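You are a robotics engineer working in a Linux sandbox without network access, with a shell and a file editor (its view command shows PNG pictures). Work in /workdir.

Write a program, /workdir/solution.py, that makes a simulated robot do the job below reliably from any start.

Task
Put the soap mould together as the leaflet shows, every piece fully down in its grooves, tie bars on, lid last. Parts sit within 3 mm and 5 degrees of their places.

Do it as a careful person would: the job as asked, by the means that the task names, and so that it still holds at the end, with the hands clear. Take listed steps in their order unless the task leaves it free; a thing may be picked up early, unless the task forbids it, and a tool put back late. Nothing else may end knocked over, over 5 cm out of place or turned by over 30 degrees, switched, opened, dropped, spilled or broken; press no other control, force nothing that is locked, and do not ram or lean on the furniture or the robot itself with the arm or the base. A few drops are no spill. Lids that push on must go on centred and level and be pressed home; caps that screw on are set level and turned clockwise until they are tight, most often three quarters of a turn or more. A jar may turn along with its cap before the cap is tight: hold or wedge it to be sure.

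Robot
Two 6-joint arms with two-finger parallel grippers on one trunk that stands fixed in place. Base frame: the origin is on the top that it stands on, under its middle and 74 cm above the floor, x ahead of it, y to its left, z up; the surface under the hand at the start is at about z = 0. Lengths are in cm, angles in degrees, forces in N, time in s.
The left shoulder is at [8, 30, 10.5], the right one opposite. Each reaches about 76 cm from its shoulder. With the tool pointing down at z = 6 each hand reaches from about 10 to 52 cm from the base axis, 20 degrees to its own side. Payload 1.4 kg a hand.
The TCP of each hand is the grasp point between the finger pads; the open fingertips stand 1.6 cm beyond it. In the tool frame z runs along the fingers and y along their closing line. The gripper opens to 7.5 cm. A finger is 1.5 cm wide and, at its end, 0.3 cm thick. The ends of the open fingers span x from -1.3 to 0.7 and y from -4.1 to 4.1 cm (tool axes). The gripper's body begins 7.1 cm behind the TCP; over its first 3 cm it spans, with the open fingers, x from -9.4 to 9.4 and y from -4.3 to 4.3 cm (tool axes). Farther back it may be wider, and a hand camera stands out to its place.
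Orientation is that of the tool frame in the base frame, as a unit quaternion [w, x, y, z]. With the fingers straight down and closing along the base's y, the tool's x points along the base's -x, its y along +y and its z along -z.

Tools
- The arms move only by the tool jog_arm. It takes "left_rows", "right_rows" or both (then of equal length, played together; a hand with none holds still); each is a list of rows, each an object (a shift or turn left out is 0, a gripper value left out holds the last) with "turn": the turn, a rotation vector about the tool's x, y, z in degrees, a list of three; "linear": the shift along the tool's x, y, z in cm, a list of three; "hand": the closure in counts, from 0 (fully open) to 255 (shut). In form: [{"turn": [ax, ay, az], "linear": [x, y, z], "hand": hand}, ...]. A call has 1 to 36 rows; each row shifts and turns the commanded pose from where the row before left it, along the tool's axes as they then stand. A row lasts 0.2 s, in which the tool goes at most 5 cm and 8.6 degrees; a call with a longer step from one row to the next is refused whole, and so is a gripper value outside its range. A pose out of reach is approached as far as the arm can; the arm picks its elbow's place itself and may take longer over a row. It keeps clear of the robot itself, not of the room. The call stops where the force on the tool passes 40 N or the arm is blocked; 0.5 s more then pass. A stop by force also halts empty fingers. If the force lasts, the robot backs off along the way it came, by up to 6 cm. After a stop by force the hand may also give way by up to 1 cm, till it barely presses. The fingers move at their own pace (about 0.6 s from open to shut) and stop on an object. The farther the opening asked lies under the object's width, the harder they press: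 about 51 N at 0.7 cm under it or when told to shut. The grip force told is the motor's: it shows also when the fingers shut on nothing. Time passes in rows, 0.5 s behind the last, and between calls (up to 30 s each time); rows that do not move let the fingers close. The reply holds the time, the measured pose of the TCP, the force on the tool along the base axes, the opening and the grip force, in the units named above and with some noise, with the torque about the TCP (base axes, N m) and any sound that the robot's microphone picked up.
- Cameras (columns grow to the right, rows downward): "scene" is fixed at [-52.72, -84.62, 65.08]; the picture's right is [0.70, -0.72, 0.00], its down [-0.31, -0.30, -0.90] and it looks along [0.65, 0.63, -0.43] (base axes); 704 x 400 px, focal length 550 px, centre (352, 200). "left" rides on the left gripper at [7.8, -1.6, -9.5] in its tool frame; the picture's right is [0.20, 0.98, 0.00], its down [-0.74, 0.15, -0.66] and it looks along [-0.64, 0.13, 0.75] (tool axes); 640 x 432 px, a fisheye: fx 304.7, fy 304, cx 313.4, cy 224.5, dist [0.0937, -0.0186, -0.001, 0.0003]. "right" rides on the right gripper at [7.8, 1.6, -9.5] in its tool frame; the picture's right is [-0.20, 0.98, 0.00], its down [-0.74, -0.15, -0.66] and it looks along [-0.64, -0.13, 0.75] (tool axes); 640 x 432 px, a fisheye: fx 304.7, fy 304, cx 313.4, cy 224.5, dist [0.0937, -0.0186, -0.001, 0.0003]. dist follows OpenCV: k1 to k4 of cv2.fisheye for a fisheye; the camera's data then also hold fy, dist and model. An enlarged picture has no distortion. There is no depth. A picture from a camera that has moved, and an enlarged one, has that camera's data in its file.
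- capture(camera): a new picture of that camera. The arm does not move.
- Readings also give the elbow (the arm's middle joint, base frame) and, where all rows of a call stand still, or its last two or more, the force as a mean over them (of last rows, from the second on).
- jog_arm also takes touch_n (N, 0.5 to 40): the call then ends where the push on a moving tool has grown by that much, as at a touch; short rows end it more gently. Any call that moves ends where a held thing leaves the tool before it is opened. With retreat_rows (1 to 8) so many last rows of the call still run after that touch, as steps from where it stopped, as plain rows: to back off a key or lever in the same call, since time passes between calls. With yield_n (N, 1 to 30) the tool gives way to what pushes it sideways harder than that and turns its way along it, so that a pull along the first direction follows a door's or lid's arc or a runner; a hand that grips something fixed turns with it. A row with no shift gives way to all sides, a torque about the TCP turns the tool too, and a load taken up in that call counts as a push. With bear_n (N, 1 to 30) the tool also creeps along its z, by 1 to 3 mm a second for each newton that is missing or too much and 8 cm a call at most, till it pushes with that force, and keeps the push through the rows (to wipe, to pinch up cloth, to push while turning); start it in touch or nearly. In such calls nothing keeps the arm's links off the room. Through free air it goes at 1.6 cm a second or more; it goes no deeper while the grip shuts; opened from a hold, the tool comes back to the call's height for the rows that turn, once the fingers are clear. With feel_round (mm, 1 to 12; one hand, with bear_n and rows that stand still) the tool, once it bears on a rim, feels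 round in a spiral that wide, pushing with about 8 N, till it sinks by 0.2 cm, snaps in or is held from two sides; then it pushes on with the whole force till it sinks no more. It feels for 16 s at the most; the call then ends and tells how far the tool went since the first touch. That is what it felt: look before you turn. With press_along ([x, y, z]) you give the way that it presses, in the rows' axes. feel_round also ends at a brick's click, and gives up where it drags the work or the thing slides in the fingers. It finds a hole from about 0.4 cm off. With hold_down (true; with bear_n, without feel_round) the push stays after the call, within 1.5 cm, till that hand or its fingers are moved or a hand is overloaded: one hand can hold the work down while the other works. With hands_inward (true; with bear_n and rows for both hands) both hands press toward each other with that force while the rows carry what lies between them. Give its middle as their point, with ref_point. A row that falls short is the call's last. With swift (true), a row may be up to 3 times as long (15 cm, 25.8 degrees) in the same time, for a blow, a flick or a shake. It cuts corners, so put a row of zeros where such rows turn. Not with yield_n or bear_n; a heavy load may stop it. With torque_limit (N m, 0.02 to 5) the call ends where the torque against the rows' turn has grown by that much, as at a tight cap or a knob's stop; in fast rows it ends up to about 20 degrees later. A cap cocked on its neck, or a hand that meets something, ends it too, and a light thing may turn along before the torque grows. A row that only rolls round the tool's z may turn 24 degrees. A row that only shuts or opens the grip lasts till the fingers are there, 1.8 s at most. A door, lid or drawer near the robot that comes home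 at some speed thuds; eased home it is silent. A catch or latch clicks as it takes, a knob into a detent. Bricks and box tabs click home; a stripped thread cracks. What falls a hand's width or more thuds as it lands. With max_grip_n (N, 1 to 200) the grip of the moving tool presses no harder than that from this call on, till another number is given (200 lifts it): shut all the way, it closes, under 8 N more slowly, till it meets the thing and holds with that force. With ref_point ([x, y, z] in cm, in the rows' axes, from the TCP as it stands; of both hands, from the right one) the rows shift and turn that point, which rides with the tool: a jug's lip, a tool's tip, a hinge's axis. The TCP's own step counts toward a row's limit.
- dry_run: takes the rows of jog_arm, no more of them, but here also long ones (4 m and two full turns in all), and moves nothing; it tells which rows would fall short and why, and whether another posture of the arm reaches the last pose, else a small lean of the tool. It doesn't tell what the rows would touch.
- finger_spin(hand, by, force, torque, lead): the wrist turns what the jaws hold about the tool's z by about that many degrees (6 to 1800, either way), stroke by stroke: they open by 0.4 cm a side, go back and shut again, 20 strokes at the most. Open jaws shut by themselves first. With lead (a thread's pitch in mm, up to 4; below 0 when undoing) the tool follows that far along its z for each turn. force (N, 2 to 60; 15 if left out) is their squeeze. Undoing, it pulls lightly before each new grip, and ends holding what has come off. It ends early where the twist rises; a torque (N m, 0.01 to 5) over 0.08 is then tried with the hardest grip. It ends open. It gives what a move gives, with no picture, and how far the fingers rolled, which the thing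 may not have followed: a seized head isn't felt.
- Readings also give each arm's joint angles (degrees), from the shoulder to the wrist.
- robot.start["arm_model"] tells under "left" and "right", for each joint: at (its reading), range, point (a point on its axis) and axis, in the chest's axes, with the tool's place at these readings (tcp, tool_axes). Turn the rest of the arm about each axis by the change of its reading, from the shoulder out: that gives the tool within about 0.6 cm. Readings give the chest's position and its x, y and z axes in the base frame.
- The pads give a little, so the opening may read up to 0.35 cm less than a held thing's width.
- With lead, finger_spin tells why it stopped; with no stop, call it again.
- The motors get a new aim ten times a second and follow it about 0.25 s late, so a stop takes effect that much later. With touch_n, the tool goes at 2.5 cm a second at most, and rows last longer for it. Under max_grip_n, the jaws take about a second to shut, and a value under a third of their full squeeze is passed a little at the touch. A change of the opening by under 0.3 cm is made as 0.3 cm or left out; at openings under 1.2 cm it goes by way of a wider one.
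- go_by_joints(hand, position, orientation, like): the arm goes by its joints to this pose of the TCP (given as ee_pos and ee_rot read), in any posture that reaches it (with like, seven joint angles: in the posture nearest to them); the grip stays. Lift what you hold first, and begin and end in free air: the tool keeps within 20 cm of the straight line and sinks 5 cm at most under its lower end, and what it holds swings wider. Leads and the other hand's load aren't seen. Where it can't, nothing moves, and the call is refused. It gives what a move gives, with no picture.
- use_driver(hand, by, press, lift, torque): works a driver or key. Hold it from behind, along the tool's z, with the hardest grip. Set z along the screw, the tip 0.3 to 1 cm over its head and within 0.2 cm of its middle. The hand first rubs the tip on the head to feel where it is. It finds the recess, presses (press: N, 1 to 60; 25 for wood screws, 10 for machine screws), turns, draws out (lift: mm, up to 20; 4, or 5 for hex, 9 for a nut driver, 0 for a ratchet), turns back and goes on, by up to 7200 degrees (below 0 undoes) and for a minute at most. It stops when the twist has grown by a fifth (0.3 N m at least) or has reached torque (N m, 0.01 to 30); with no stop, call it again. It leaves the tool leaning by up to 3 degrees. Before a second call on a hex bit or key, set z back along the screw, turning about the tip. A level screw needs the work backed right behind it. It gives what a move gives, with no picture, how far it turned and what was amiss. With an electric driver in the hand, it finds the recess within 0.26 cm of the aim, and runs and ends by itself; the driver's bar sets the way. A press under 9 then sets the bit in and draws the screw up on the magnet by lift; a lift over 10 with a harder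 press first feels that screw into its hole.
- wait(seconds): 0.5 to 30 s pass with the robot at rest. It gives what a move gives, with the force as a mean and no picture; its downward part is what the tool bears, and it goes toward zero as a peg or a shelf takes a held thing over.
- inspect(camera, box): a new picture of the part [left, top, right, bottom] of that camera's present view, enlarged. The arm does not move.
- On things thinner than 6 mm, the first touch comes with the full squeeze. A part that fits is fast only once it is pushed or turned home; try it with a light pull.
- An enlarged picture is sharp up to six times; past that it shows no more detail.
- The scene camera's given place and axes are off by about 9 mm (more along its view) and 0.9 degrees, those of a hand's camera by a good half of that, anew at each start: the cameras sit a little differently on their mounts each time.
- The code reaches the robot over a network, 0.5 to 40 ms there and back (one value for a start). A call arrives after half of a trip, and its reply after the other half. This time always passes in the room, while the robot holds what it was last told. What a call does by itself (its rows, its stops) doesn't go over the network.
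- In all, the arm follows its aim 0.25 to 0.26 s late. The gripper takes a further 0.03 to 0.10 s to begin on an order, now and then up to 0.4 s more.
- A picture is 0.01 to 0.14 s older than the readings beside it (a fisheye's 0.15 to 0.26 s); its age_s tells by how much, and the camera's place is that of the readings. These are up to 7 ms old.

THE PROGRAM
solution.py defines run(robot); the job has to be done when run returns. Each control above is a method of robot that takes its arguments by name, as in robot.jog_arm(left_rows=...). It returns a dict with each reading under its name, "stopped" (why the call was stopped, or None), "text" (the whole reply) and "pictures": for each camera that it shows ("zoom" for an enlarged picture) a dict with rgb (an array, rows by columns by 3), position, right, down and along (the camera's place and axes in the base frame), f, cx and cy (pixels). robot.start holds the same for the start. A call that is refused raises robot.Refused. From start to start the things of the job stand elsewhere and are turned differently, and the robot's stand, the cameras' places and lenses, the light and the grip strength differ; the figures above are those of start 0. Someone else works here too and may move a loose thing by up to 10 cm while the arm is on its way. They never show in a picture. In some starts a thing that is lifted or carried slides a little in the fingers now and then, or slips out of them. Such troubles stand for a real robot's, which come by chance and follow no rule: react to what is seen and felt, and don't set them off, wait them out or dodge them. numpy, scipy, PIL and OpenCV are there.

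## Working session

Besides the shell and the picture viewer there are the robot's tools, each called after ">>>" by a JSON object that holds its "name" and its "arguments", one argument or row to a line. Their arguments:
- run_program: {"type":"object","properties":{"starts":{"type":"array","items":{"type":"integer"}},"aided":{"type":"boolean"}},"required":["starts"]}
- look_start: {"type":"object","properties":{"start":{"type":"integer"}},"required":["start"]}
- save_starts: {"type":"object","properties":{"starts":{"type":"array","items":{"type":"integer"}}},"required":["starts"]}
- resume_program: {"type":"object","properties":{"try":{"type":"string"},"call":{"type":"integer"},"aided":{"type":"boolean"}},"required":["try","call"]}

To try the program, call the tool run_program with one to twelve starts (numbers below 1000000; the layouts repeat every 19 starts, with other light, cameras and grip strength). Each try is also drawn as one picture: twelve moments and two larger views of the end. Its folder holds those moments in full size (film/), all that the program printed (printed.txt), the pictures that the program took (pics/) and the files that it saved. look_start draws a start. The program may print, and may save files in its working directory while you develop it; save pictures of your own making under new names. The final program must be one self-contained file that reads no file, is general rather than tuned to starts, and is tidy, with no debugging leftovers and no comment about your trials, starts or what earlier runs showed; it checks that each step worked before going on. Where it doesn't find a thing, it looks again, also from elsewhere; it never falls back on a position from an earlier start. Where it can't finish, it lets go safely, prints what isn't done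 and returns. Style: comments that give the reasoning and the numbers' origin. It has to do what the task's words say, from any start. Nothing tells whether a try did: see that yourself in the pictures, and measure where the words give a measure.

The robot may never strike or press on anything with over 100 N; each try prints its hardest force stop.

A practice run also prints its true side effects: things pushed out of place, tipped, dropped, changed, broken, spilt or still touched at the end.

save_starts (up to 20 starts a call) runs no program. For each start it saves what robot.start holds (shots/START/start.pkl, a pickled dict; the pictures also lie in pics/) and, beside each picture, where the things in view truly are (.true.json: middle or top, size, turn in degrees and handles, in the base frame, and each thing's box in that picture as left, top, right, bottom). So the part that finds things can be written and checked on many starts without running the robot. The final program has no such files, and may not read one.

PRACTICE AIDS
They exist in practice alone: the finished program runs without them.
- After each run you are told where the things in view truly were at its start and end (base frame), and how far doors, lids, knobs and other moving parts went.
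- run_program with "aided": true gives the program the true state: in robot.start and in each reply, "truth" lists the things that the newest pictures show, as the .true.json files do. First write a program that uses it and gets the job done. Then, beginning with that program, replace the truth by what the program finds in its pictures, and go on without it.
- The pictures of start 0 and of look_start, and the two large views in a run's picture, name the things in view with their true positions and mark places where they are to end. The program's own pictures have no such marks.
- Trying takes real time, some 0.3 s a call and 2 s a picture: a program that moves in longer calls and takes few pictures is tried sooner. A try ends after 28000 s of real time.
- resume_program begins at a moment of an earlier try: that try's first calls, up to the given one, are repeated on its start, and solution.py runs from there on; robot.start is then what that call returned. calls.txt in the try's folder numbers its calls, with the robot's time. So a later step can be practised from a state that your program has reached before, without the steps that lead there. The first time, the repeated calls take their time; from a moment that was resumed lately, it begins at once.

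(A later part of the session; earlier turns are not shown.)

```bash
cd /workdir && ls -la . src dev runs && cat src/a_geom.py src/b_shapes.py
```

```text
.:
total 44
drwxr-xr-x  8 agent agent 4096 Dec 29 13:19 .
drwxr-xr-x 22 root  root  4096 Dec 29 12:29 ..
drwxr-xr-x  2 agent agent 4096 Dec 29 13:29 dev
-rw-r--r--  1 agent agent  525 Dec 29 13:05 mont.py
drwxr-xr-x  2 agent agent 4096 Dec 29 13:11 pics
drwxr-xr-x  9 agent agent 4096 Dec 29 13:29 runs
drwxr-xr-x 21 agent agent 4096 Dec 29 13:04 shots
-rw-r--r--  1 agent agent 6852 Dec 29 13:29 solution.py
drwxr-xr-x  2 agent agent 4096 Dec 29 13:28 src
drwxr-xr-x  3 agent agent 4096 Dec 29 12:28 start0

dev:
total 640
drwxr-xr-x 2 agent agent   4096 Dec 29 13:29 .
drwxr-xr-x 8 agent agent   4096 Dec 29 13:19 ..
-rw-r--r-- 1 agent agent   1837 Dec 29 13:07 base0.py
-rw-r--r-- 1 agent agent 578105 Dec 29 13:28 calib.pkl
-rw-r--r-- 1 agent agent    623 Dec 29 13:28 calib.py
-rw-r--r-- 1 agent agent   2393 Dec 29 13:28 calib2.py
-rw-r--r-- 1 agent agent   1195 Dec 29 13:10 cam.py
-rw-r--r-- 1 agent agent    612 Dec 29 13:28 d.json
-rw-r--r-- 1 agent agent   2508 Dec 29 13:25 dims.py
-rw-r--r-- 1 agent agent   2369 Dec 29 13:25 dims2.py
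-rw-r--r-- 1 agent agent    774 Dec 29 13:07 e1.py
-rw-r--r-- 1 agent agent   1519 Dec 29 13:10 e2.py
-rw-r--r-- 1 agent agent    587 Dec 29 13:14 e3.py
-rw-r--r-- 1 agent agent   2368 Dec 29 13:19 e4.py
-rw-r--r-- 1 agent agent   2003 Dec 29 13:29 e5.py
-rw-r--r-- 1 agent agent   1817 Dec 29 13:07 kin.py
-rw-r--r-- 1 agent agent   1207 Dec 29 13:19 lib.py
-rw-r--r-- 1 agent agent    935 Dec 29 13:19 t1.py
-rw-r--r-- 1 agent agent    280 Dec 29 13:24 t2.py

runs:
total 36
drwxr-xr-x 9 agent agent 4096 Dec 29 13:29 .
drwxr-xr-x 8 agent agent 4096 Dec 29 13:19 ..
drwxr-xr-x 4 agent agent 4096 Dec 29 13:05 002_start9
drwxr-xr-x 4 agent agent 4096 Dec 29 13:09 003_start9
drwxr-xr-x 4 agent agent 4096 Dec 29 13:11 004_start5
drwxr-xr-x 4 agent agent 4096 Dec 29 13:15 005_start9
drwxr-xr-x 4 agent agent 4096 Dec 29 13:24 006_start13
drwxr-xr-x 4 agent agent 4096 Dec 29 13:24 006_start14
drwxr-xr-x 4 agent agent 4096 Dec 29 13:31 007_start5

src:
total 36
drwxr-xr-x 2 agent agent  4096 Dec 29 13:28 .
drwxr-xr-x 8 agent agent  4096 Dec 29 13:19 ..
-rw-r--r-- 1 agent agent  2152 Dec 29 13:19 a_geom.py
-rw-r--r-- 1 agent agent  6362 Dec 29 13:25 b_shapes.py
-rw-r--r-- 1 agent agent 14594 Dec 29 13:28 c_vision.py
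import cv2
import numpy as np


# ---------------------------------------------------------------- rigid motions
# A pose is a 4 x 4 matrix in cm. A twist is (shift in cm, rotation vector in radians).

DEG = np.pi / 180
UP = np.array([0.0, 0.0, 1.0])


def unit(v):
    v = np.asarray(v, float)
    return v / np.maximum(np.linalg.norm(v, axis=-1, keepdims=True), 1e-12)


def rot(vector):
    return cv2.Rodrigues(np.asarray(vector, float).reshape(3))[0]


def rotvec(R):
    v = np.array([R[2, 1] - R[1, 2], R[0, 2] - R[2, 0], R[1, 0] - R[0, 1]]) / 2
    sine, cosine = np.linalg.norm(v), (np.trace(R) - 1) / 2
    if cosine < -0.99:
        return cv2.Rodrigues(np.ascontiguousarray(R))[0].ravel()
    return v * np.arctan2(sine, cosine) / max(sine, 1e-12)


def nearest_rotation(M):
    u, _, vt = np.linalg.svd(np.asarray(M, float))
    return u @ vt


def pose(R=np.eye(3), p=(0, 0, 0)):
    T = np.eye(4)
    T[:3, :3], T[:3, 3] = R, p
    return T


def shift(x=0.0, y=0.0, z=0.0):
    return pose(p=(x, y, z))


def turn(x=0.0, y=0.0, z=0.0):
    """A turn by a rotation vector in degrees."""
    return pose(rot(np.array([x, y, z]) * DEG))


def inv(T):
    return pose(T[:3, :3].T, -T[:3, :3].T @ T[:3, 3])


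def apply(T, points):
    return np.asarray(points, float) @ T[:3, :3].T + T[:3, 3]


def from_twist(t):
    return pose(rot(t[3:]), t[:3])


def to_twist(T):
    return np.r_[T[:3, 3], rotvec(T[:3, :3])]


def blend(A, B, share):
    """The pose on the straight way from A to B."""
    return pose(A[:3, :3] @ rot(share * rotvec(A[:3, :3].T @ B[:3, :3])),
                A[:3, 3] + share * (B[:3, 3] - A[:3, 3]))


def gap(A, B):
    """Distance (cm) and angle (degrees) between two poses."""
    t = to_twist(inv(A) @ B)
    return np.linalg.norm(t[:3]), np.linalg.norm(t[3:]) / DEG


def heading(T):
    return np.arctan2(T[1, 0], T[0, 0]) / DEG


def wrap(angle, period=360.0):
    return (angle + period / 2) % period - period / 2


def spread(x, y, z, about_x, about_y, about_z):
    """Standard deviations of a twist, given in cm and degrees."""
    return np.array([x, y, z, about_x * DEG, about_y * DEG, about_z * DEG])


# ---------------------------------------------------------------- the parts
# Sizes in cm, measured on enlarged pictures of the kit. Every part has its origin in the middle
# of its underside, x along its length, y through its thickness and z up.

BASE_SIZE = (37.0, 15.0, 2.6)
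SIDE_SIZE = (33.0, 1.4, 7.4)
END_SIZE = (9.6, 1.0, 6.0)
DIVIDER_SIZE = (9.6, 0.4, 5.5)
TIE_SIZE = (12.8, 2.2, 1.5)
LID_SIZE = (27.8, 11.3, 1.0)
D = dict(PLAY=0.15, GROOVE_Y=5.0, GROOVE_FLOOR=1.4, GROOVE_W=1.55, GROOVE_L=33.15, SLOT_DEPTH=0.55, PITCH=4.3, END_X=13.3, DIV_W=0.55, END_W=1.15,
         PIN_X=15.3, SIDE_H=7.4, LID_H=0.8, RACK_L=32, RACK_W=11.6, RACK_H=3.0, RACK_X=0.3, RACK_Y=5.0, BOARD_H=1.4,STAND_X=11.0,STAND_W=2.4,STAND_Y0=2.8,STAND_Y1=11.7,STAND_H=3.0)

# Colours of upward faces as the hand cameras show them; only their differences are used.
PAINT = dict(table=(125, 112, 94), beech=(165, 112, 62), pine=(190, 155, 98), white=(205, 205, 205),
             red=(160, 55, 55), blue=(70, 98, 125), walnut=(85, 48, 38), grip=(45, 45, 47))
WALL, NOOK = -0.35, -1.0  # log brightness of an upright face, and of a face inside a groove


def block(x, y, z, paint, nooks=()):
    """A box between the given limits. nooks names its faces inside grooves: 0 to 5 for -x, +x ... +z."""
    shade = np.array([WALL, WALL, WALL, WALL, NOOK, 0.0])
    shade[list(nooks)] = NOOK
    return np.sort(np.array([x, y, z], float), axis=1).T, np.log(PAINT[paint]) + shade[:, None]


def around(middle, width):
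    return middle - width / 2, middle + width / 2


class Shape:
    """A part as a union of boxes, with points along its outer edges. Round details are given
    as rough boxes (lumps), which hide things but have no edges to fit."""

    def __init__(self, blocks, lumps=(), bevel=0.03):
        self.boxes = np.array([b[0] for b in [*blocks, *lumps]])
        self.tones = np.array([b[1] for b in [*blocks, *lumps]])
        self.solid = len(blocks)
        self.bounds = np.array([self.boxes[:, 0].min(0), self.boxes[:, 1].max(0)])
        self.bevel = bevel
        rows = []
        for box in self.boxes[:self.solid]:
            for a, b, c in ((0, 1, 2), (1, 2, 0), (2, 0, 1)):
                steps = np.arange(box[0, a] + 0.08, box[1, a] - 0.079, 0.08)
                for i, j in ((0, 0), (0, 1), (1, 0), (1, 1)):
                    p = np.zeros((len(steps), 3))
                    p[:, a], p[:, b], p[:, c] = steps, box[i, b], box[j, c]
                    n1, n2 = np.eye(3)[b] * (2 * i - 1), np.eye(3)[c] * (2 * j - 1)
                    # A box's edge is an edge of the part where its three other quadrants are empty.
                    p = p[~np.any([self.holds(p + 0.01 * d) for d in (n1 + n2, n1 - n2, n2 - n1)], axis=0)]
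                    rows.append(np.c_[p, np.tile(np.r_[np.eye(3)[a], n1, n2, len(rows)], (len(p), 1))])
        rows = np.vstack(rows)
        self.points, self.along, self.face1, self.face2 = (rows[:, k:k + 3] for k in (0, 3, 6, 9))
        self.edge = rows[:, 12].astype(int)

    def holds(self, p):
        b = self.boxes[:self.solid]
        return ((p[:, None] > b[:, 0]) & (p[:, None] < b[:, 1])).all(2).any(1)

    def cast(self, origin, rays):
        """For rays from one point: the distance to the part, the box and the face that they meet."""
        reach = np.full(len(rays), np.inf)
        box, face = np.zeros(len(rays), int), np.zeros(len(rays), int)
        steps = 1 / np.where(np.abs(rays) < 1e-9, 1e-9, rays)
        t = (self.bounds - origin)[:, None] * steps
        near = np.flatnonzero(np.maximum(t.min(0).max(1), 0) <= t.max(0).min(1))
        if len(near):
            t = (self.boxes - origin).transpose(1, 2, 0)[:, :, None] * steps[near].T[:, :, None]
            enter, leave = np.minimum(t[0], t[1]), np.maximum(t[0], t[1]).min(0)
            first = enter.max(0)
            first[(first > leave) | (first < 0)] = np.inf
            k, n = first.argmin(1), np.arange(len(near))
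            axis = enter[:, n, k].argmax(0)
            reach[near], box[near], face[near] = first[n, k], k, 2 * axis + (rays[near, axis] < 0)
        return reach, box, face


def plain(size, paint, lumps=(), bevel=0.03):
    return Shape([block(around(0, size[0]), around(0, size[1]), (0, size[2]), paint)], lumps, bevel)


def base_shape(d=D):
    length, width, height = BASE_SIZE
    rise, half = (d['GROOVE_FLOOR'], height), d['GROOVE_L'] / 2
    inner, outer = around(d['GROOVE_Y'], d['GROOVE_W'])
    return Shape([block(around(0, length), around(0, width), (0, rise[0]), 'beech', [5]),
                  block((-half, half), (-inner, inner), rise, 'beech', [2, 3]),
                  block((-half, half), (outer, width / 2), rise, 'beech', [2]),
                  block((-half, half), (-outer, -width / 2), rise, 'beech', [3]),
                  block((half, length / 2), around(0, width), rise, 'beech', [0]),
                  block((-half, -length / 2), around(0, width), rise, 'beech', [1])])


def side_shape(d=D):
    """Its slots face -y."""
    length, thick, height = SIDE_SIZE
    height = d['SIDE_H']
    slots = [around(-d['END_X'], d['END_W']), *[around(k * d['PITCH'], d['DIV_W']) for k in range(-2, 3)],
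             around(d['END_X'], d['END_W'])]
    teeth = np.r_[-length / 2, np.ravel(slots), length / 2].reshape(-1, 2)
    back = d['SLOT_DEPTH'] - thick / 2
    blocks = [block(around(0, length), (back, thick / 2), (0, height), 'pine', [2])]
    blocks += [block(x, (-thick / 2, back), (0, height), 'pine', [f for f in (0, 1) if abs(x[f]) < length / 2])
               for x in teeth]
    pins = [block(around(x, 0.9), around(0, 0.9), (height, 9.25), 'beech') for x in (-d['PIN_X'], d['PIN_X'])]
    return Shape(blocks, pins)


def lid_shape(d=D):
    return plain((27.8, 11.3, d['LID_H']), 'pine', [block(around(0, 3), around(0, 3), (1, 4), 'walnut')], 0.1)


def rack_shape(d=D):
    return Shape([block(around(0, 35), around(0, 23), (0, d['BOARD_H']), 'blue'),
                  block(around(d['RACK_X'], d['RACK_L']), around(d['RACK_Y'], d['RACK_W']), (d['BOARD_H'], d['RACK_H']), 'beech')], bevel=0.1)


def stand_shape(d=D):
    return Shape([block(around(0, 35), around(0, 25), (0, d['BOARD_H']), 'blue')] +
                 [block(around(x, d['STAND_W']), (d['STAND_Y0'], d['STAND_Y1']), (d['BOARD_H'], d['STAND_H']), 'beech') for x in (-d['STAND_X'], d['STAND_X'])], bevel=0.1)
```

```bash
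cd /workdir && cat src/c_vision.py dev/lib.py dev/kin.py dev/cam.py dev/base0.py dev/d.json
```

```text
# ---------------------------------------------------------------- pictures and edge fitting

class Picture:
    """One picture with its lens. Its pose is the camera's place as the arm reads it."""

    def __init__(self, data):
        self.pose = pose(nearest_rotation(np.array([data['right'], data['down'], data['along']]).T),
                         data['position'])
        self.f = np.array([data['f'], data.get('fy', data['f'])])
        self.centre = np.array([data['cx'], data['cy']]) - (0.5 if 'dist' in data else 0.1)
        self.bend = np.r_[np.asarray(data['dist'])[::-1], 1.0] if data.get('model') == 'fisheye' else None
        self.rgb = np.ascontiguousarray(data['rgb'])
        self.size = np.array(self.rgb.shape[1::-1])
        self.smooth = cv2.GaussianBlur(self.rgb.astype(np.float32), (0, 0), 0.7)

    def project(self, p):
        """Pixels of points in the camera's frame."""
        if self.bend is None:
            return p[..., :2] / np.maximum(p[..., 2:], 1e-3) * self.f + self.centre
        radius = np.hypot(p[..., 0], p[..., 1]) + 1e-12
        angle = np.arctan2(radius, p[..., 2])
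        angle = angle * np.polyval(self.bend, np.minimum(angle, 1.4) ** 2)
        return p[..., :2] * (angle / radius)[..., None] * self.f + self.centre

    def rays(self, pixels):
        flat = (pixels - self.centre) / self.f
        if self.bend is None:
            return unit(np.concatenate([flat, np.ones_like(flat[..., :1])], -1))
        radius = angle = np.linalg.norm(flat, axis=-1, keepdims=True) + 1e-12
        for _ in range(6):
            angle = radius / np.polyval(self.bend, angle ** 2)
        return np.concatenate([flat / radius * np.sin(angle), np.cos(angle)], -1)

    def shows(self, pixels, border=4):
        inside = ((pixels > border) & (pixels < self.size - 1 - border)).all(-1)
        if self.bend is not None:  # the fisheye's corners are black beyond this radius
            inside &= np.linalg.norm(pixels - self.centre, axis=-1) < 345 - border
        return inside

    def colours(self, pixels):
        return cv2.remap(self.smooth, pixels.astype(np.float32), None, cv2.INTER_LINEAR,
                         borderMode=cv2.BORDER_REPLICATE)


class Thing:
    """A shape at a pose. doubt is the spread of that pose in the thing's own axes while it is
    fitted (None: known). A thing that is not traced only hides others."""

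    def __init__(self, shape, where, doubt=None, traced=True, name=''):
        self.shape, self.pose, self.doubt, self.traced, self.name = shape, where, doubt, traced, name


# Brightness, and two hues that count more: shadows change the first and hardly the others.
CONTRAST = np.array([[1 / 3, 1 / 3, 1 / 3], [1.5, -1.5, 0], [0, 1.5, -1.5]])


def trace(things, eye, rays):
    """What rays from the eye meet first: distance, a label of the surface (-1: lump) and its colour."""
    reach = np.where(rays[:, 2] < -1e-6, -eye[2] / np.minimum(rays[:, 2], -1e-6), 1e4)
    label, tone = np.zeros(len(rays), int), np.tile(np.log(PAINT['table']), (len(rays), 1))
    for k, thing in enumerate(things):
        R = thing.pose[:3, :3]
        t, box, face = thing.shape.cast((eye - thing.pose[:3, 3]) @ R, rays @ R)
        hit = t < reach
        box, face = box[hit], face[hit]
        plane = np.round(100 * thing.shape.boxes[box, face % 2, face // 2]).astype(int)
        reach[hit], tone[hit] = t[hit], thing.shape.tones[box, face]
        label[hit] = np.where(box < thing.shape.solid, ((k + 1) * 6 + face) * 10000 + plane, -1)
    return reach, label, tone


class Edges:
    """Points on the edges that a picture should show, with the evidence for an edge at each
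    pixel along their normals."""

    def __init__(self, picture, camera, things, reach, hidden=None, spacing=6.0):
        self.picture, self.reach = picture, reach
        eye, rows = camera[:3, 3], [np.zeros((0, 8))]
        for k, thing in enumerate(things):
            if thing.traced:
                rows.append(self.outline(thing, k, inv(camera) @ thing.pose, spacing))
        rows = np.vstack(rows)
        self.owner, self.edge, self.local = rows[:, 0].astype(int), rows[:, 1].astype(int), rows[:, 2:5]
        seen = self.in_camera(camera, things)
        self.pixel = picture.project(seen)
        turned = np.array([camera[:3, :3].T @ t.pose[:3, :3] for t in things])[self.owner]
        tangent = unit(picture.project(seen + 0.01 * np.einsum('nij,nj->ni', turned, rows[:, 5:])) - self.pixel)
        self.normal = tangent[:, ::-1] * [1, -1]

        # Keep edges that nothing hides and that have a plain surface on either hand:
        # a neighbour within 2.5 pixels would pull the measurement aside.
        probes = self.pixel + np.array([-2.5, -0.4, 0.4, 2.5])[:, None, None] * self.normal
        rays = np.vstack([picture.rays(probes).reshape(-1, 3), unit(seen)]) @ camera[:3, :3].T
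        far, label, tone = (a.reshape(5, len(seen), *a.shape[1:]) for a in trace(things, eye, rays))
        inside = 2 * np.array([t.shape.bevel for t in things])[self.owner] + 0.12
        self.step = (tone[3] - tone[0]) @ CONTRAST.T
        keep = far[4] > np.linalg.norm(seen, axis=1) - inside
        keep &= (label[:4] >= 0).all(0) & (label[0] != label[3]) & (np.linalg.norm(self.step, axis=1) > 0.15)
        keep &= ((label[1:3] == label[0]) | (label[1:3] == label[3])).all(0)
        if hidden is not None:
            keep &= ~hidden(seen)
        for name in ('owner', 'edge', 'local', 'pixel', 'normal', 'step'):
            setattr(self, name, getattr(self, name)[keep])
        self.measure()

    def outline(self, thing, index, in_camera, spacing):
        """Edge points of one thing, evenly spaced in the picture."""
        shape = thing.shape
        sight = apply(inv(in_camera), np.zeros(3)) - shape.points
        front1, front2 = (sight * shape.face1).sum(1) > 0, (sight * shape.face2).sum(1) > 0
        k = np.flatnonzero(front1 | front2)
        seen = apply(in_camera, shape.points[k])
        pixel = self.picture.project(seen)
        inside = self.picture.shows(pixel) & (seen[:, 2] > 1)
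        k, pixel = k[inside], pixel[inside]
        steps = np.minimum(np.linalg.norm(np.diff(pixel, axis=0, prepend=pixel[:1]), axis=1), spacing)
        k = k[np.diff(np.cumsum(steps) // spacing, prepend=0) > 0]
        # Edges are rounded: an outline lies where the line of sight grazes the rounding.
        corner = shape.face1[k] + shape.face2[k]
        graze = unit(np.cross(sight[k], shape.along[k]))
        graze *= np.sign((graze * corner).sum(1, keepdims=True))
        out = np.where((front1 & front2)[k, None], unit(corner), graze)
        return np.c_[np.full(len(k), index), shape.edge[k], shape.points[k] + shape.bevel * (out - corner), shape.along[k]]

    def measure(self):
        """Scores each place along the normals by how well the colours change the expected way."""
        count, reach = len(self.pixel), self.reach
        self.score, self.peaks = np.zeros((count, 2 * reach + 1)), np.full((count, 2 * reach + 1), np.inf)
        if not count:
            return
        across = np.arange(-reach - 2, reach + 3)[:, None] * self.normal[:, None]
        tangent = (self.normal[:, ::-1] * [1, -1])[:, None]
        strip = np.mean([self.picture.colours(self.pixel[:, None] + across + s * tangent) for s in (-1.5, 0, 1.5)], 0)
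        level = cv2.blur(strip, (5, 1)) + 8.0
        slope = strip[:, 2:] - strip[:, :-2]
        change = (slope / level[:, 1:-1]) @ CONTRAST.T
        size = np.linalg.norm(change, axis=2) + 1e-9
        agreement = (change * unit(self.step)[:, None]).sum(2) / size
        strength = size * np.clip(agreement + 0.3, 0, 1)
        self.score = (strength ** 2 / (strength ** 2 + 0.12 ** 2))[:, 1:-1]
        # The edge's place is where the plain (not the relative) change peaks: that has no bias to the dark.
        plain_size = np.linalg.norm((slope / level.mean(1, keepdims=True)) @ CONTRAST.T, axis=2)
        before, here, after = plain_size[:, :-2], plain_size[:, 1:-1], plain_size[:, 2:]
        peak = (here > before) & (here >= after) & (self.score > 0.15)
        fraction = 0.5 * (after - before) / np.maximum(2 * here - before - after, 1e-9)
        self.peaks = np.where(peak, np.arange(-reach, reach + 1) + fraction, np.inf)

    def in_camera(self, camera, things):
        poses = np.array([inv(camera) @ t.pose for t in things])[self.owner]
        return np.einsum('nij,nj->ni', poses[:, :3, :3], self.local) + poses[:, :3, 3]

    def offsets(self, camera, things):
        """How far the points have moved along their normals, and the slope of that by the twists
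        of the camera and of each thing."""
        seen = self.in_camera(camera, things)
        pixel = self.picture.project(seen)
        slope = np.stack([((self.picture.project(seen + 1e-4 * e) - pixel) * self.normal).sum(1)
                          for e in np.eye(3)], 1) / 1e-4
        by_twist = np.zeros((len(seen), len(things) + 1, 6))
        by_twist[:, 0] = -np.c_[slope, np.cross(seen, slope)]
        turned = np.array([camera[:3, :3].T @ t.pose[:3, :3] for t in things])[self.owner]
        own = np.einsum('ni,nij->nj', slope, turned)
        by_twist[np.arange(len(seen)), self.owner + 1] = np.c_[own, np.cross(self.local, own)]
        return ((pixel - self.pixel) * self.normal).sum(1), by_twist.reshape(len(seen), 6 * len(things) + 6)

    def match(self, moved, width):
        """Distance to the likeliest edge near each point, and that match's weight."""
        miss = self.peaks - moved[:, None]
        weight = self.score * np.maximum(0, 1 - (miss / width) ** 2) ** 2
        best, n = weight.argmax(1), np.arange(len(moved))
        return np.where(weight[n, best] > 0, miss[n, best], 0), weight[n, best]


class Fit:
    """Moves a camera and the doubtful things till their edges lie on those in the pictures,
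    all of which were taken from one place. camera_doubt is a covariance of the camera's twist."""

    def __init__(self, pictures, camera, camera_doubt, things, hidden=None):
        self.pictures, self.camera, self.things, self.hidden = pictures, camera, things, hidden
        self.guess = [camera] + [t.pose for t in things]
        self.prior = np.zeros((6 * len(self.guess),) * 2)
        for k, doubt in enumerate([camera_doubt] + [t.doubt for t in things]):
            if doubt is not None:
                self.prior[6 * k:6 * k + 6, 6 * k:6 * k + 6] = np.diag(doubt ** 2) if doubt.ndim == 1 else doubt
        self.free = np.flatnonzero(np.diag(self.prior) > 0)
        self.prior = self.prior[np.ix_(self.free, self.free)]
        self.stiffness = np.linalg.inv(self.prior)

    def poses(self):
        return [self.camera] + [t.pose for t in self.things]

    def set_poses(self, poses):
        self.camera = poses[0]
        for thing, where in zip(self.things, poses[1:]):
            thing.pose = where

    def move(self, step):
        twists = np.zeros(6 * len(self.guess))
        twists[self.free] = step
        self.set_poses([T @ from_twist(t) for T, t in zip(self.poses(), twists.reshape(-1, 6))])

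    def strayed(self):
        return np.concatenate([to_twist(inv(a) @ b) for a, b in zip(self.guess, self.poses())])[self.free]

    def search(self, reach, scale=1.0, tries=1500):
        """A wide search in the first picture: poses are drawn from the doubts, and drawn again
        round the best of them, while the evidence is blurred less and less."""
        edges = Edges(self.pictures[0], self.camera, self.things, reach, self.hidden, 12.0)
        if len(edges.pixel) < 10:
            return
        slope = edges.offsets(self.camera, self.things)[1][:, self.free]
        random, start = np.random.default_rng(0), self.strayed()
        mean, cover = np.zeros(len(start)), self.prior * scale ** 2
        rows = np.arange(len(slope))[:, None]
        for blur in np.geomspace(reach / 6, 1.0, 8):
            offsets = np.arange(-int(2.5 * blur), int(2.5 * blur) + 1)
            padded = np.pad(edges.score, ((0, 0), (len(offsets) // 2 + 1,) * 2))
            score = np.max([padded[:, i:i + 2 * reach + 3] * np.exp(-0.5 * (o / blur) ** 2)
                            for i, o in enumerate(offsets)], 0)
            steps = mean + random.standard_normal((tries, len(mean))) @ np.linalg.cholesky(cover).T
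            at = np.clip(np.rint(slope @ steps.T) + reach + 1, 0, 2 * reach + 2).astype(int)
            total = 60 * score[rows, at].mean(0) - 0.1 * (((steps + start) @ self.stiffness) * (steps + start)).sum(1)
            best = steps[np.argsort(-total)[:tries // 20]]
            mean, cover = best.mean(0), 0.8 * np.cov(best.T) + 0.2 * cover
        self.move(mean)

    def refine(self, widths=(6.0, 3.0, 1.8), pictures=None):
        """Gauss-Newton steps towards the nearest edges; far ones lose their say as the width shrinks."""
        pictures = pictures or self.pictures
        for width in widths:
            zooms = [np.sqrt(p.f[0] / self.pictures[0].f[0]) for p in pictures]
            self.edges = [Edges(p, self.camera, self.things, int(width * z + 3), self.hidden, 6.0 * z)
                          for p, z in zip(pictures, zooms)]
            for _ in range(5):
                self.information, pull = np.zeros_like(self.prior), -self.stiffness @ self.strayed()
                self.found = []
                for edges, zoom in zip(self.edges, zooms):
                    moved, slope = edges.offsets(self.camera, self.things)
                    slope = slope[:, self.free]
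                    miss, weight = edges.match(moved, width * zoom)
                    self.found.append((miss, weight))
                    # Points on one edge share its error, so a long edge counts less than its length.
                    _, group, sizes = np.unique(edges.owner * 1000 + edges.edge, return_inverse=True, return_counts=True)
                    weight = weight / (1 + sizes[group] / 8) / (0.2 * width * zoom) ** 2
                    self.information += slope.T @ (weight[:, None] * slope)
                    pull += slope.T @ (weight * miss)
                self.move(np.linalg.solve(self.information + self.stiffness, pull))
        return self

    def support(self, *things):
        """The share of these things' expected edge points that was found, and how many were expected."""
        wanted = [k for k, t in enumerate(self.things) if not things or t in things]
        weights = np.concatenate([w[np.isin(e.owner, wanted)] for e, (_, w) in zip(self.edges, self.found)])
        return ((weights > 0.12).mean() if len(weights) else 0.0), len(weights)


import glob,pickle,sys,os,json,time
for f in sorted(glob.glob('/workdir/src/[a-y]_*.py')): exec(compile(open(f).read(),f,'exec'))
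np.set_printoptions(precision=3,suppress=True,linewidth=200)
def overlay(fit,i=0,scale=2):
    e=fit.edges[i]; miss,w=fit.found[i]
    im=cv2.resize(np.ascontiguousarray(e.picture.rgb[...,::-1]),None,fx=scale,fy=scale,interpolation=cv2.INTER_CUBIC)
    px=e.picture.project(e.in_camera(fit.camera,fit.things))
    for p,m,ww in zip(px,miss,w):
        c=(0,255,0) if ww>0.12 else (0,0,255)
        cv2.circle(im,tuple(np.round(((p+.5)*scale-.5)*16).astype(int)),16+(scale>1.5)*4,c,-1,cv2.LINE_AA,4)
    return im
def montage(ims,cols,out='/workdir/pics/m.png'):
    h=max(i.shape[0] for i in ims); w=max(i.shape[1] for i in ims); L=[]
    for i in ims:
        c=np.zeros((h,w,3),np.uint8); c[:i.shape[0],:i.shape[1]]=i; L.append(c)
    while len(L)%cols: L.append(np.zeros((h,w,3),np.uint8))
    cv2.imwrite(out,np.vstack([np.hstack(L[r:r+cols]) for r in range(0,len(L),cols)]))
def truth_pose(o):
    n=o['name']; yaw=o['yaw']+(90 if n in('divider','end board','tie bar') or 'board' in n else 0)
    return shift(o['centre'][0],o['centre'][1],o['foot_top_z'][0])@turn(z=yaw)
import numpy as np
from scipy.spatial.transform import Rotation as Rot
def rv(v): return Rot.from_rotvec(np.asarray(v,float)).as_matrix()
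def rlog(R): return Rot.from_matrix(R).as_rotvec()
def pose(R,p):
    T=np.eye(4);T[:3,:3]=R;T[:3,3]=p;return T
def inv(T): return pose(T[:3,:3].T,-T[:3,:3].T@T[:3,3])
def Rz(d): return rv([0,0,np.radians(d)])
def Ry(d): return rv([0,np.radians(d),0])
def Rx(d): return rv([np.radians(d),0,0])
DOWN=np.diag([-1.,1,-1])
J=[0,1,3,4,5,6]
class Kin:
    def __init__(s,start,side):
        m=start['arm_model'][side]
        s.at=np.radians(np.array(m['at'])[J]); s.rng=np.radians(np.array(m['range'])[J])
        c=np.array(start['chest position'])
        s.pt=np.array(m['point'])[J]+c; s.ax=np.array(m['axis'])[J]; s.ax/=np.linalg.norm(s.ax,axis=1)[:,None]
        u,_,v=np.linalg.svd(np.array(m['tool_axes']).T)
        s.T0=pose(u@v,np.array(m['tcp'])+c)
    def fk(s,q,jac=False):
        T=np.eye(4);A=[];P=[]
        for i in range(6):
            A.append(T[:3,:3]@s.ax[i]);P.append(T[:3,:3]@s.pt[i]+T[:3,3])
            R=rv(s.ax[i]*(q[i]-s.at[i])); T=T@pose(R,s.pt[i]-R@s.pt[i])
        T=T@s.T0
        if not jac: return T
        A=np.array(A);P=np.array(P)
        return T,np.vstack([np.cross(A,T[:3,3]-P).T,A.T])
    def ik(s,T,q=None,it=60):
        if q is None:
            q=s.at.copy(); d=T[:3,3]-s.pt[0]; q[0]=np.arctan2(d[1],d[0])*s.ax[0][2]
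        q=q.copy(); W=np.array([1,1,1,20,20,20.])
        for k in range(it):
            F,Jm=s.fk(q,True)
            e=np.r_[T[:3,3]-F[:3,3],rlog(T[:3,:3]@F[:3,:3].T)]*W
            if np.abs(e).max()<1e-3: break
            Jw=Jm*W[:,None]
            dq=np.linalg.solve(Jw.T@Jw+0.3*np.eye(6),Jw.T@e)
            q=np.clip(q+dq*min(1,0.4/np.abs(dq).max()),s.rng[:,0],s.rng[:,1])
        return q,np.abs(e).max()
import cv2
class Cam:
    def __init__(s,p):
        u,_,v=np.linalg.svd(np.array([p['right'],p['down'],p['along']],float).T)
        s.T=pose(u@v,p['position']); s.fx=p['f']; s.fy=p.get('fy',p['f']); s.cx=p['cx']; s.cy=p['cy']
        s.k=np.array(p['dist']) if p.get('model')=='fisheye' else None
        s.rgb=p.get('rgb')
    def proj(s,P):
        P=np.asarray(P,float)
        if s.k is None:
            z=np.maximum(P[...,2],1e-3); x=P[...,0]/z; y=P[...,1]/z
        else:
            r=np.hypot(P[...,0],P[...,1])+1e-12; t=np.arctan2(r,P[...,2]); t2=t*t
            d=t*(1+t2*(s.k[0]+t2*(s.k[1]+t2*(s.k[2]+t2*s.k[3]))))/r; x=P[...,0]*d; y=P[...,1]*d
        return np.stack([x*s.fx+s.cx,y*s.fy+s.cy],-1)
    def ray(s,uv):
        uv=np.asarray(uv,float); x=(uv[...,0]-s.cx)/s.fx; y=(uv[...,1]-s.cy)/s.fy
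        if s.k is None: v=np.stack([x,y,np.ones_like(x)],-1); return v/np.linalg.norm(v,axis=-1,keepdims=True)
        d=np.hypot(x,y)+1e-12; t=d.copy()
        for _ in range(8):
            t2=t*t; t=d/(1+t2*(s.k[0]+t2*(s.k[1]+t2*(s.k[2]+t2*s.k[3]))))
        return np.stack([x/d*np.sin(t),y/d*np.sin(t),np.cos(t)],-1)
def ap(T,P): return np.asarray(P,float)@T[:3,:3].T+T[:3,3]
import pickle,time
LOG=[]
class Rec:
    def __init__(s,robot): s.r=robot; s.start=robot.start; s.Refused=robot.Refused; LOG.append(('start',{},robot.start))
    def __getattr__(s,n):
        def f(**k):
            r=getattr(s.r,n)(**k); LOG.append((n,k,r)); return r
        return f
def q2R(q): return Rot.from_quat([q[1],q[2],q[3],q[0]]).as_matrix()
class Arm:
    def __init__(s,robot,side):
        s.r=robot;s.side=side;s.k=Kin(robot.start,side);s.read(robot.start);s.cmd=s.T.copy()
    def read(s,r):
        s.T=pose(q2R(r[s.side+'_ee_rot']),r[s.side+'_ee_pos']); s.q=np.radians(np.array(r[s.side+'_joint angles'])[J]); s.last=r
    def rows(s,T,step=3.0,turn=6.0):
        A=s.cmd; w=rlog(A[:3,:3].T@T[:3,:3]); d=T[:3,3]-A[:3,3]
        n=int(max(1,np.ceil(np.linalg.norm(d)/step),np.ceil(np.degrees(np.linalg.norm(w))/turn)))
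        out=[]
        for i in range(n):
            R=A[:3,:3]@rv(w*i/n)
            out.append(dict(turn=list(map(float,np.degrees(w/n))),linear=list(map(float,R.T@d/n))))
        return out
    def move(s,T,hand=None,rest=2,step=3.0,turn=6.0,**kw):
        rows=s.rows(T,step,turn)+[{} for _ in range(rest)]
        if hand is not None: rows[0]['hand']=hand
        for i in range(0,len(rows),36):
            r=s.r.jog_arm(**{s.side+'_rows':rows[i:i+36]},**kw); s.read(r)
            if r['stopped']: print('STOP',r['stopped']); break
        s.cmd=T.copy()
        print(s.side,'cmd',np.round(T[:3,3],2),'err',np.round(s.T[:3,3]-T[:3,3],2),np.round(np.degrees(rlog(s.T[:3,:3]@T[:3,:3].T)),2),'F',r[s.side+'_wrist_force'],'q',np.round(np.degrees(s.q),1),'dq',np.round(np.degrees(s.q-s.k.ik(T,s.q)[0]),2))
        return r
def tool(p,yaw=0,lean=0,side=0): return pose(Rz(yaw)@Rx(side)@Ry(-lean)@DOWN,p)
def run(robot):
    try: main(Rec(robot))
    finally: pickle.dump(LOG,open('log.pkl','wb'))
{"PLAY": 0.15, "GROOVE_Y": 4.95, "GROOVE_FLOOR": 1.4, "GROOVE_W": 1.5, "GROOVE_L": 33.1, "SLOT_DEPTH": 0.6, "PITCH": 4.414166538737766, "END_X": 13.533452223550258, "DIV_W": 0.5, "END_W": 1.1, "PIN_X": 15.3, "SIDE_H": 7.3, "LID_H": 1.0, "RACK_L": 31.506323635574546, "RACK_W": 11.6, "RACK_H": 3.0, "RACK_X": 0.24352053892795777, "RACK_Y": 5.0, "BOARD_H": 1.4, "STAND_X": 11.08090965981627, "STAND_W": 3.0, "STAND_Y0": 2.4449826379410915, "STAND_Y1": 11.822296628719068, "STAND_H": 3.0, "EL": 9.6, "ET": 1, "EH": 5.940027420978108, "DL": 9.6, "DT": 0.4, "DH": 5.4041427755391185, "TL": 12.8, "TW": 2.2, "TH": 1.5}
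```

View /workdir/start0/pics/000_scene.png

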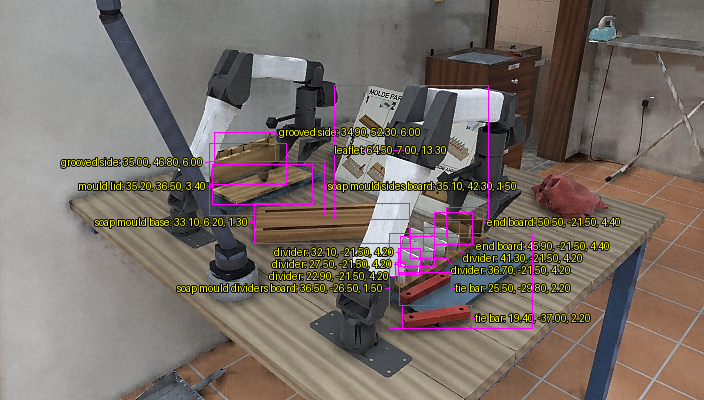

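```bash
cd /workdir && ls runs/006_start13 runs/006_start13/pics | head -30; cat shots/0/pics/000_scene.true.json | head -c 5000; cat dev/e4.py dev/calib2.py
```

```text
runs/006_start13:
calls.txt
film
film.png
log.pkl
pics
printed.txt
solution.py

runs/006_start13/pics:
000_left.json
000_left.png
000_right.json
000_right.png
000_scene.json
000_scene.png
005_right.json
005_right.png
006_zoom.json
006_zoom.png
008_right.json
008_right.png
011_right.json
011_right.png
012_zoom.json
012_zoom.png
014_right.json
014_right.png
017_right.json
017_right.png
{"time_s": 0.0, "things": [{"name": "soap mould base", "centre": [33.1, 6.2, 1.3], "size": [37.0, 15.0, 2.6], "yaw": 141.0, "tilt": 0, "foot_top_z": [0.0, 2.6], "box": [254, 203, 409, 243]}, {"name": "grooved side", "centre": [34.9, 52.3, 6.0], "size": [33.0, 1.4, 9.2], "yaw": 1.0, "tilt": 0, "foot_top_z": [1.4, 10.6], "box": [214, 132, 275, 161]}, {"name": "grooved side", "centre": [35.0, 46.8, 6.0], "size": [33.0, 1.4, 9.2], "yaw": -179.0, "tilt": 0, "foot_top_z": [1.4, 10.6], "box": [209, 143, 286, 184]}, {"name": "mould lid", "centre": [35.2, 36.5, 3.4], "size": [27.8, 11.3, 4.0], "yaw": 1.0, "tilt": 0, "foot_top_z": [1.4, 5.4], "box": [212, 164, 312, 204]}, {"name": "end board", "centre": [50.5, -21.5, 4.4], "size": [1.0, 9.6, 6.0], "yaw": 0.0, "tilt": 0, "foot_top_z": [1.4, 7.4], "box": [446, 207, 483, 237]}, {"name": "end board", "centre": [45.9, -21.5, 4.4], "size": [1.0, 9.6, 6.0], "yaw": 0.0, "tilt": 0, "foot_top_z": [1.4, 7.4], "box": [434, 212, 472, 244]}, {"name": "divider", "centre": [41.3, -21.5, 4.2], "size": [0.4, 9.6, 5.5], "yaw": 0.0, "tilt": 0, "foot_top_z": [1.4, 6.9], "box": [423, 221, 459, 251]}, {"name": "divider", "centre": [36.7, -21.5, 4.2], "size": [0.4, 9.6, 5.5], "yaw": 0.0, "tilt": 0, "foot_top_z":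 [1.4, 6.9], "box": [410, 227, 447, 258]}, {"name": "divider", "centre": [32.1, -21.5, 4.2], "size": [0.4, 9.6, 5.5], "yaw": 0.0, "tilt": 0, "foot_top_z": [1.4, 6.9], "box": [400, 236, 434, 266]}, {"name": "divider", "centre": [27.5, -21.5, 4.2], "size": [0.4, 9.6, 5.5], "yaw": 0.0, "tilt": 0, "foot_top_z": [1.4, 6.9], "box": [398, 248, 420, 274]}, {"name": "divider", "centre": [22.9, -21.5, 4.2], "size": [0.4, 9.6, 5.5], "yaw": 0.0, "tilt": 0, "foot_top_z": [1.4, 6.9], "box": [395, 262, 405, 283]}, {"name": "tie bar", "centre": [19.4, -37.0, 2.2], "size": [2.2, 12.8, 1.5], "yaw": -121.0, "tilt": 0, "foot_top_z": [1.4, 2.9], "box": [402, 305, 471, 328]}, {"name": "tie bar", "centre": [25.5, -29.8, 2.2], "size": [2.2, 12.8, 1.5], "yaw": -95.0, "tilt": 0, "foot_top_z": [1.4, 2.9], "box": [399, 272, 451, 305]}, {"name": "soap mould dividers board", "centre": [36.5, -26.5, 1.5], "size": [23.0, 35.0, 3.0], "yaw": -90.0, "tilt": 0, "foot_top_z": [0.0, 3.0], "box": [389, 233, 532, 328]}, {"name": "soap mould sides board", "centre": [35.1, 42.3, 1.5], "size": [25.0, 35.0, 3.0], "yaw": -89.0, "tilt": 0, "foot_top_z": [0.0, 3.0], "box": [209, 161, 324, 215]}, {"name": "leaflet", "centre": [64.5, 7.0, 13.3], "size": [42.0, 19.3, 26.5], "yaw": -90.0, "tilt": 0, "foot_top_z": [0.0, 26.5], "box": [334, 85, 488, 219]}]}def zoom(robot,side,pts,h=45):
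    c=Cam(robot.capture(camera=side)['pictures'][side])
    for P in pts:
        u,v=c.proj(ap(inv(c.T),P))
        u=np.clip(u,h+60,580-h);v=np.clip(v,h,432-h)
        r=robot.inspect(camera=side,box=[int(u-h),int(v-h),int(u+h),int(v+h)])
def main(robot):
    L=Arm(robot,'left');R=Arm(robot,'right')
    tr={}
    for o in robot.start['truth']: tr.setdefault(o['name'],[]).append(o)
    rng=np.random.default_rng(1)
    def ok(A,T):
        for s in np.linspace(0,1,8):
            M=pose(A.cmd[:3,:3]@rv(s*rlog(A.cmd[:3,:3].T@T[:3,:3])),A.cmd[:3,3]*(1-s)+s*T[:3,3])
            q,e=A.k.ik(M,A.q)
            if e>0.01 or (np.minimum(q-A.k.rng[:,0],A.k.rng[:,1]-q)<0.03).any() or q[2]<0.4: return False
        return True
    def tour(A,name,n,dx,dy,z,z0):
        o=tr[name][0]; c=np.array(o['centre']); k=0
        for _ in range(2000):
            p=c+[rng.uniform(-dx,dx),rng.uniform(-dy,dy),0]; p[2]=rng.uniform(*z)
            d=p-A.k.pt[0]; rad=np.degrees(np.arctan2(d[1],d[0]))
            T=tool(p,rad+rng.uniform(-85,85),rng.uniform(-10,22),rng.uniform(-12,12))
            if p[0]>48 or not ok(A,T): continue
            A.move(T); zoom(robot,A.side,[ap(T,[3,rng.uniform(-4,4),p[2]-z0])] if k%2==0 else [],80); k+=1
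            if k==n: break
    L.move(tool([38,30,18],0,20)); R.move(tool([38,-30,16],0,15))
    tour(R,'soap mould dividers board',14,12,6,(11.5,17),5)
    R.move(tool([30,-20,15],20,15))
    tour(R,'soap mould base',14,10,6,(9,17),2.6)
    R.move(tool([30,-20,15],20,15)); R.move(tool([32,-32,15],0,15))
    tour(L,'soap mould sides board',14,12,8,(15,19),8)
    L.move(tool([30,22,16],-20,15))
    tour(L,'soap mould base',14,10,6,(9,17),2.6)
    L.move(tool([30,22,16],-20,15))
    sc=Cam(robot.start['pictures']['scene'])
    for yaw,h in ((-60,0),(-30,0),(-30,255),(15,255),(60,255),(60,0)):
        R.move(tool([32,-38,14],yaw,0),hand=h,rest=4)
        u,v=sc.proj(ap(inv(sc.T),[32,-38,19]))
        robot.inspect(camera='scene',box=[int(u-80),int(v-70),int(u+80),int(v+70)])
    for A,p in ((R,[30,-10,14]),(L,[30,20,16])):
      A.move(tool([32,-32,15] if A is R else p,0,10)); A.move(tool(p,0,10))
      for h in (0,128,200,240):
        A.move(A.cmd,hand=h,rest=4); robot.capture(camera=A.side); robot.inspect(camera=A.side,box=[200,150,430,330])
      if A is R: A.move(tool([32,-32,15],0,10))
from lib import *
import kin
O=pickle.load(open('calib.pkl','rb')); st=pickle.load(open('../shots/0/start.pkl','rb'))
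def adj(T): # twist at frame origin, world axes -> local
    R=T[:3,:3].T; return np.block([[R,np.zeros((3,3))],[np.zeros((3,3)),R]])
def pts(k,q):
    T=np.eye(4);A=[];P=[]
    for i in range(6):
        A.append(T[:3,:3]@k.ax[i]);P.append(T[:3,:3]@k.pt[i]+T[:3,3])
        R=rot(k.ax[i]*(q[i]-k.at[i])); T=T@pose(R,k.pt[i]-R@k.pt[i])
    return np.array(A),np.array(P),T@k.T0
for run in ('006_start13','006_start14'):
  for side in ('right','left'):
    k=kin.Kin(st,side); V=[o for o in O if o['run']==run and o['side']==side]
    for model in ('off','off+grav','off+grav+sign','+world'):
        X=[];Y=[];Wt=[];taus=[]
        for o in V:
            A,P,T=pts(k,o['q']); c=o['read']
            Jm=adj(c)@np.vstack([np.cross(A,c[:3,3]-P).T,A.T])
            ms=[((P[1]+P[2])/2,1.3,1),((P[2]+P[3])/2,1.0,2),(P[3],.45,3),(P[4],.4,4),(apply(T,[-3.5,0,-9]),.7,5)]
            tau=np.array([sum(np.cross(p-P[j],[0,0,-9.81*m])@A[j]/100 for p,m,l in ms if l>=j) for j in range(6)]); taus.append(tau)
            cols=[Jm,np.eye(6)]; 
            ob=o['obj']; G=np.zeros((6,6)); g0=0 if o['g']=='base' else 3
            G[:,g0:g0+3]=adj(c)@np.array([[1,0,0,0,0,0],[0,1,0,0,0,0],[*np.cross(UP,c[:3,3]-ob[:3,3]),0,0,1]]).T; cols.append(G)
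            pr=[2*DEG]*6+[.4]*3+[.5*DEG]*3+[.03,.03,.3*DEG]*2
            if 'grav' in model or 'world' in model: cols.append(Jm*tau); pr+=[1*DEG]*6
            if 'sign' in model or 'world' in model: cols.append(Jm*np.tanh(tau/.05)); pr+=[1*DEG]*6
            if 'world' in model: cols.append(adj(c)@np.block([[np.eye(3),np.cross(np.eye(3),c[:3,3]-P[0]).T],[np.zeros((3,3)),np.eye(3)]])); pr+=[.3]*3+[.5*DEG]*3
            X.append(np.hstack(cols)); Y.append(to_twist(inv(c)@o['true'])); Wt.append(np.linalg.inv(4*o['C']+np.diag(spread(.05,.05,.05,.15,.15,.15)**2)))
        H=np.diag(1/np.array(pr)**2)+sum(x.T@w@x for x,w in zip(X,Wt)); x=np.linalg.solve(H,sum(x.T@w@y for x,w,y in zip(X,Wt,Y)))
        r=np.array([y-xx@x for xx,y in zip(X,Y)])
        print(run,side,model,'rms',r[:,:3].std(0),r[:,3:].std(0)/DEG)
        if model in('+world','off'): print('     off',x[:6]/DEG,'mount',x[6:9],x[9:12]/DEG,'\n     grav',x[18:24]/DEG,'sign',x[24:30]/DEG,'world',x[30:33],x[33:36]/DEG)
print(np.array(taus).min(0),np.array(taus).max(0))
```

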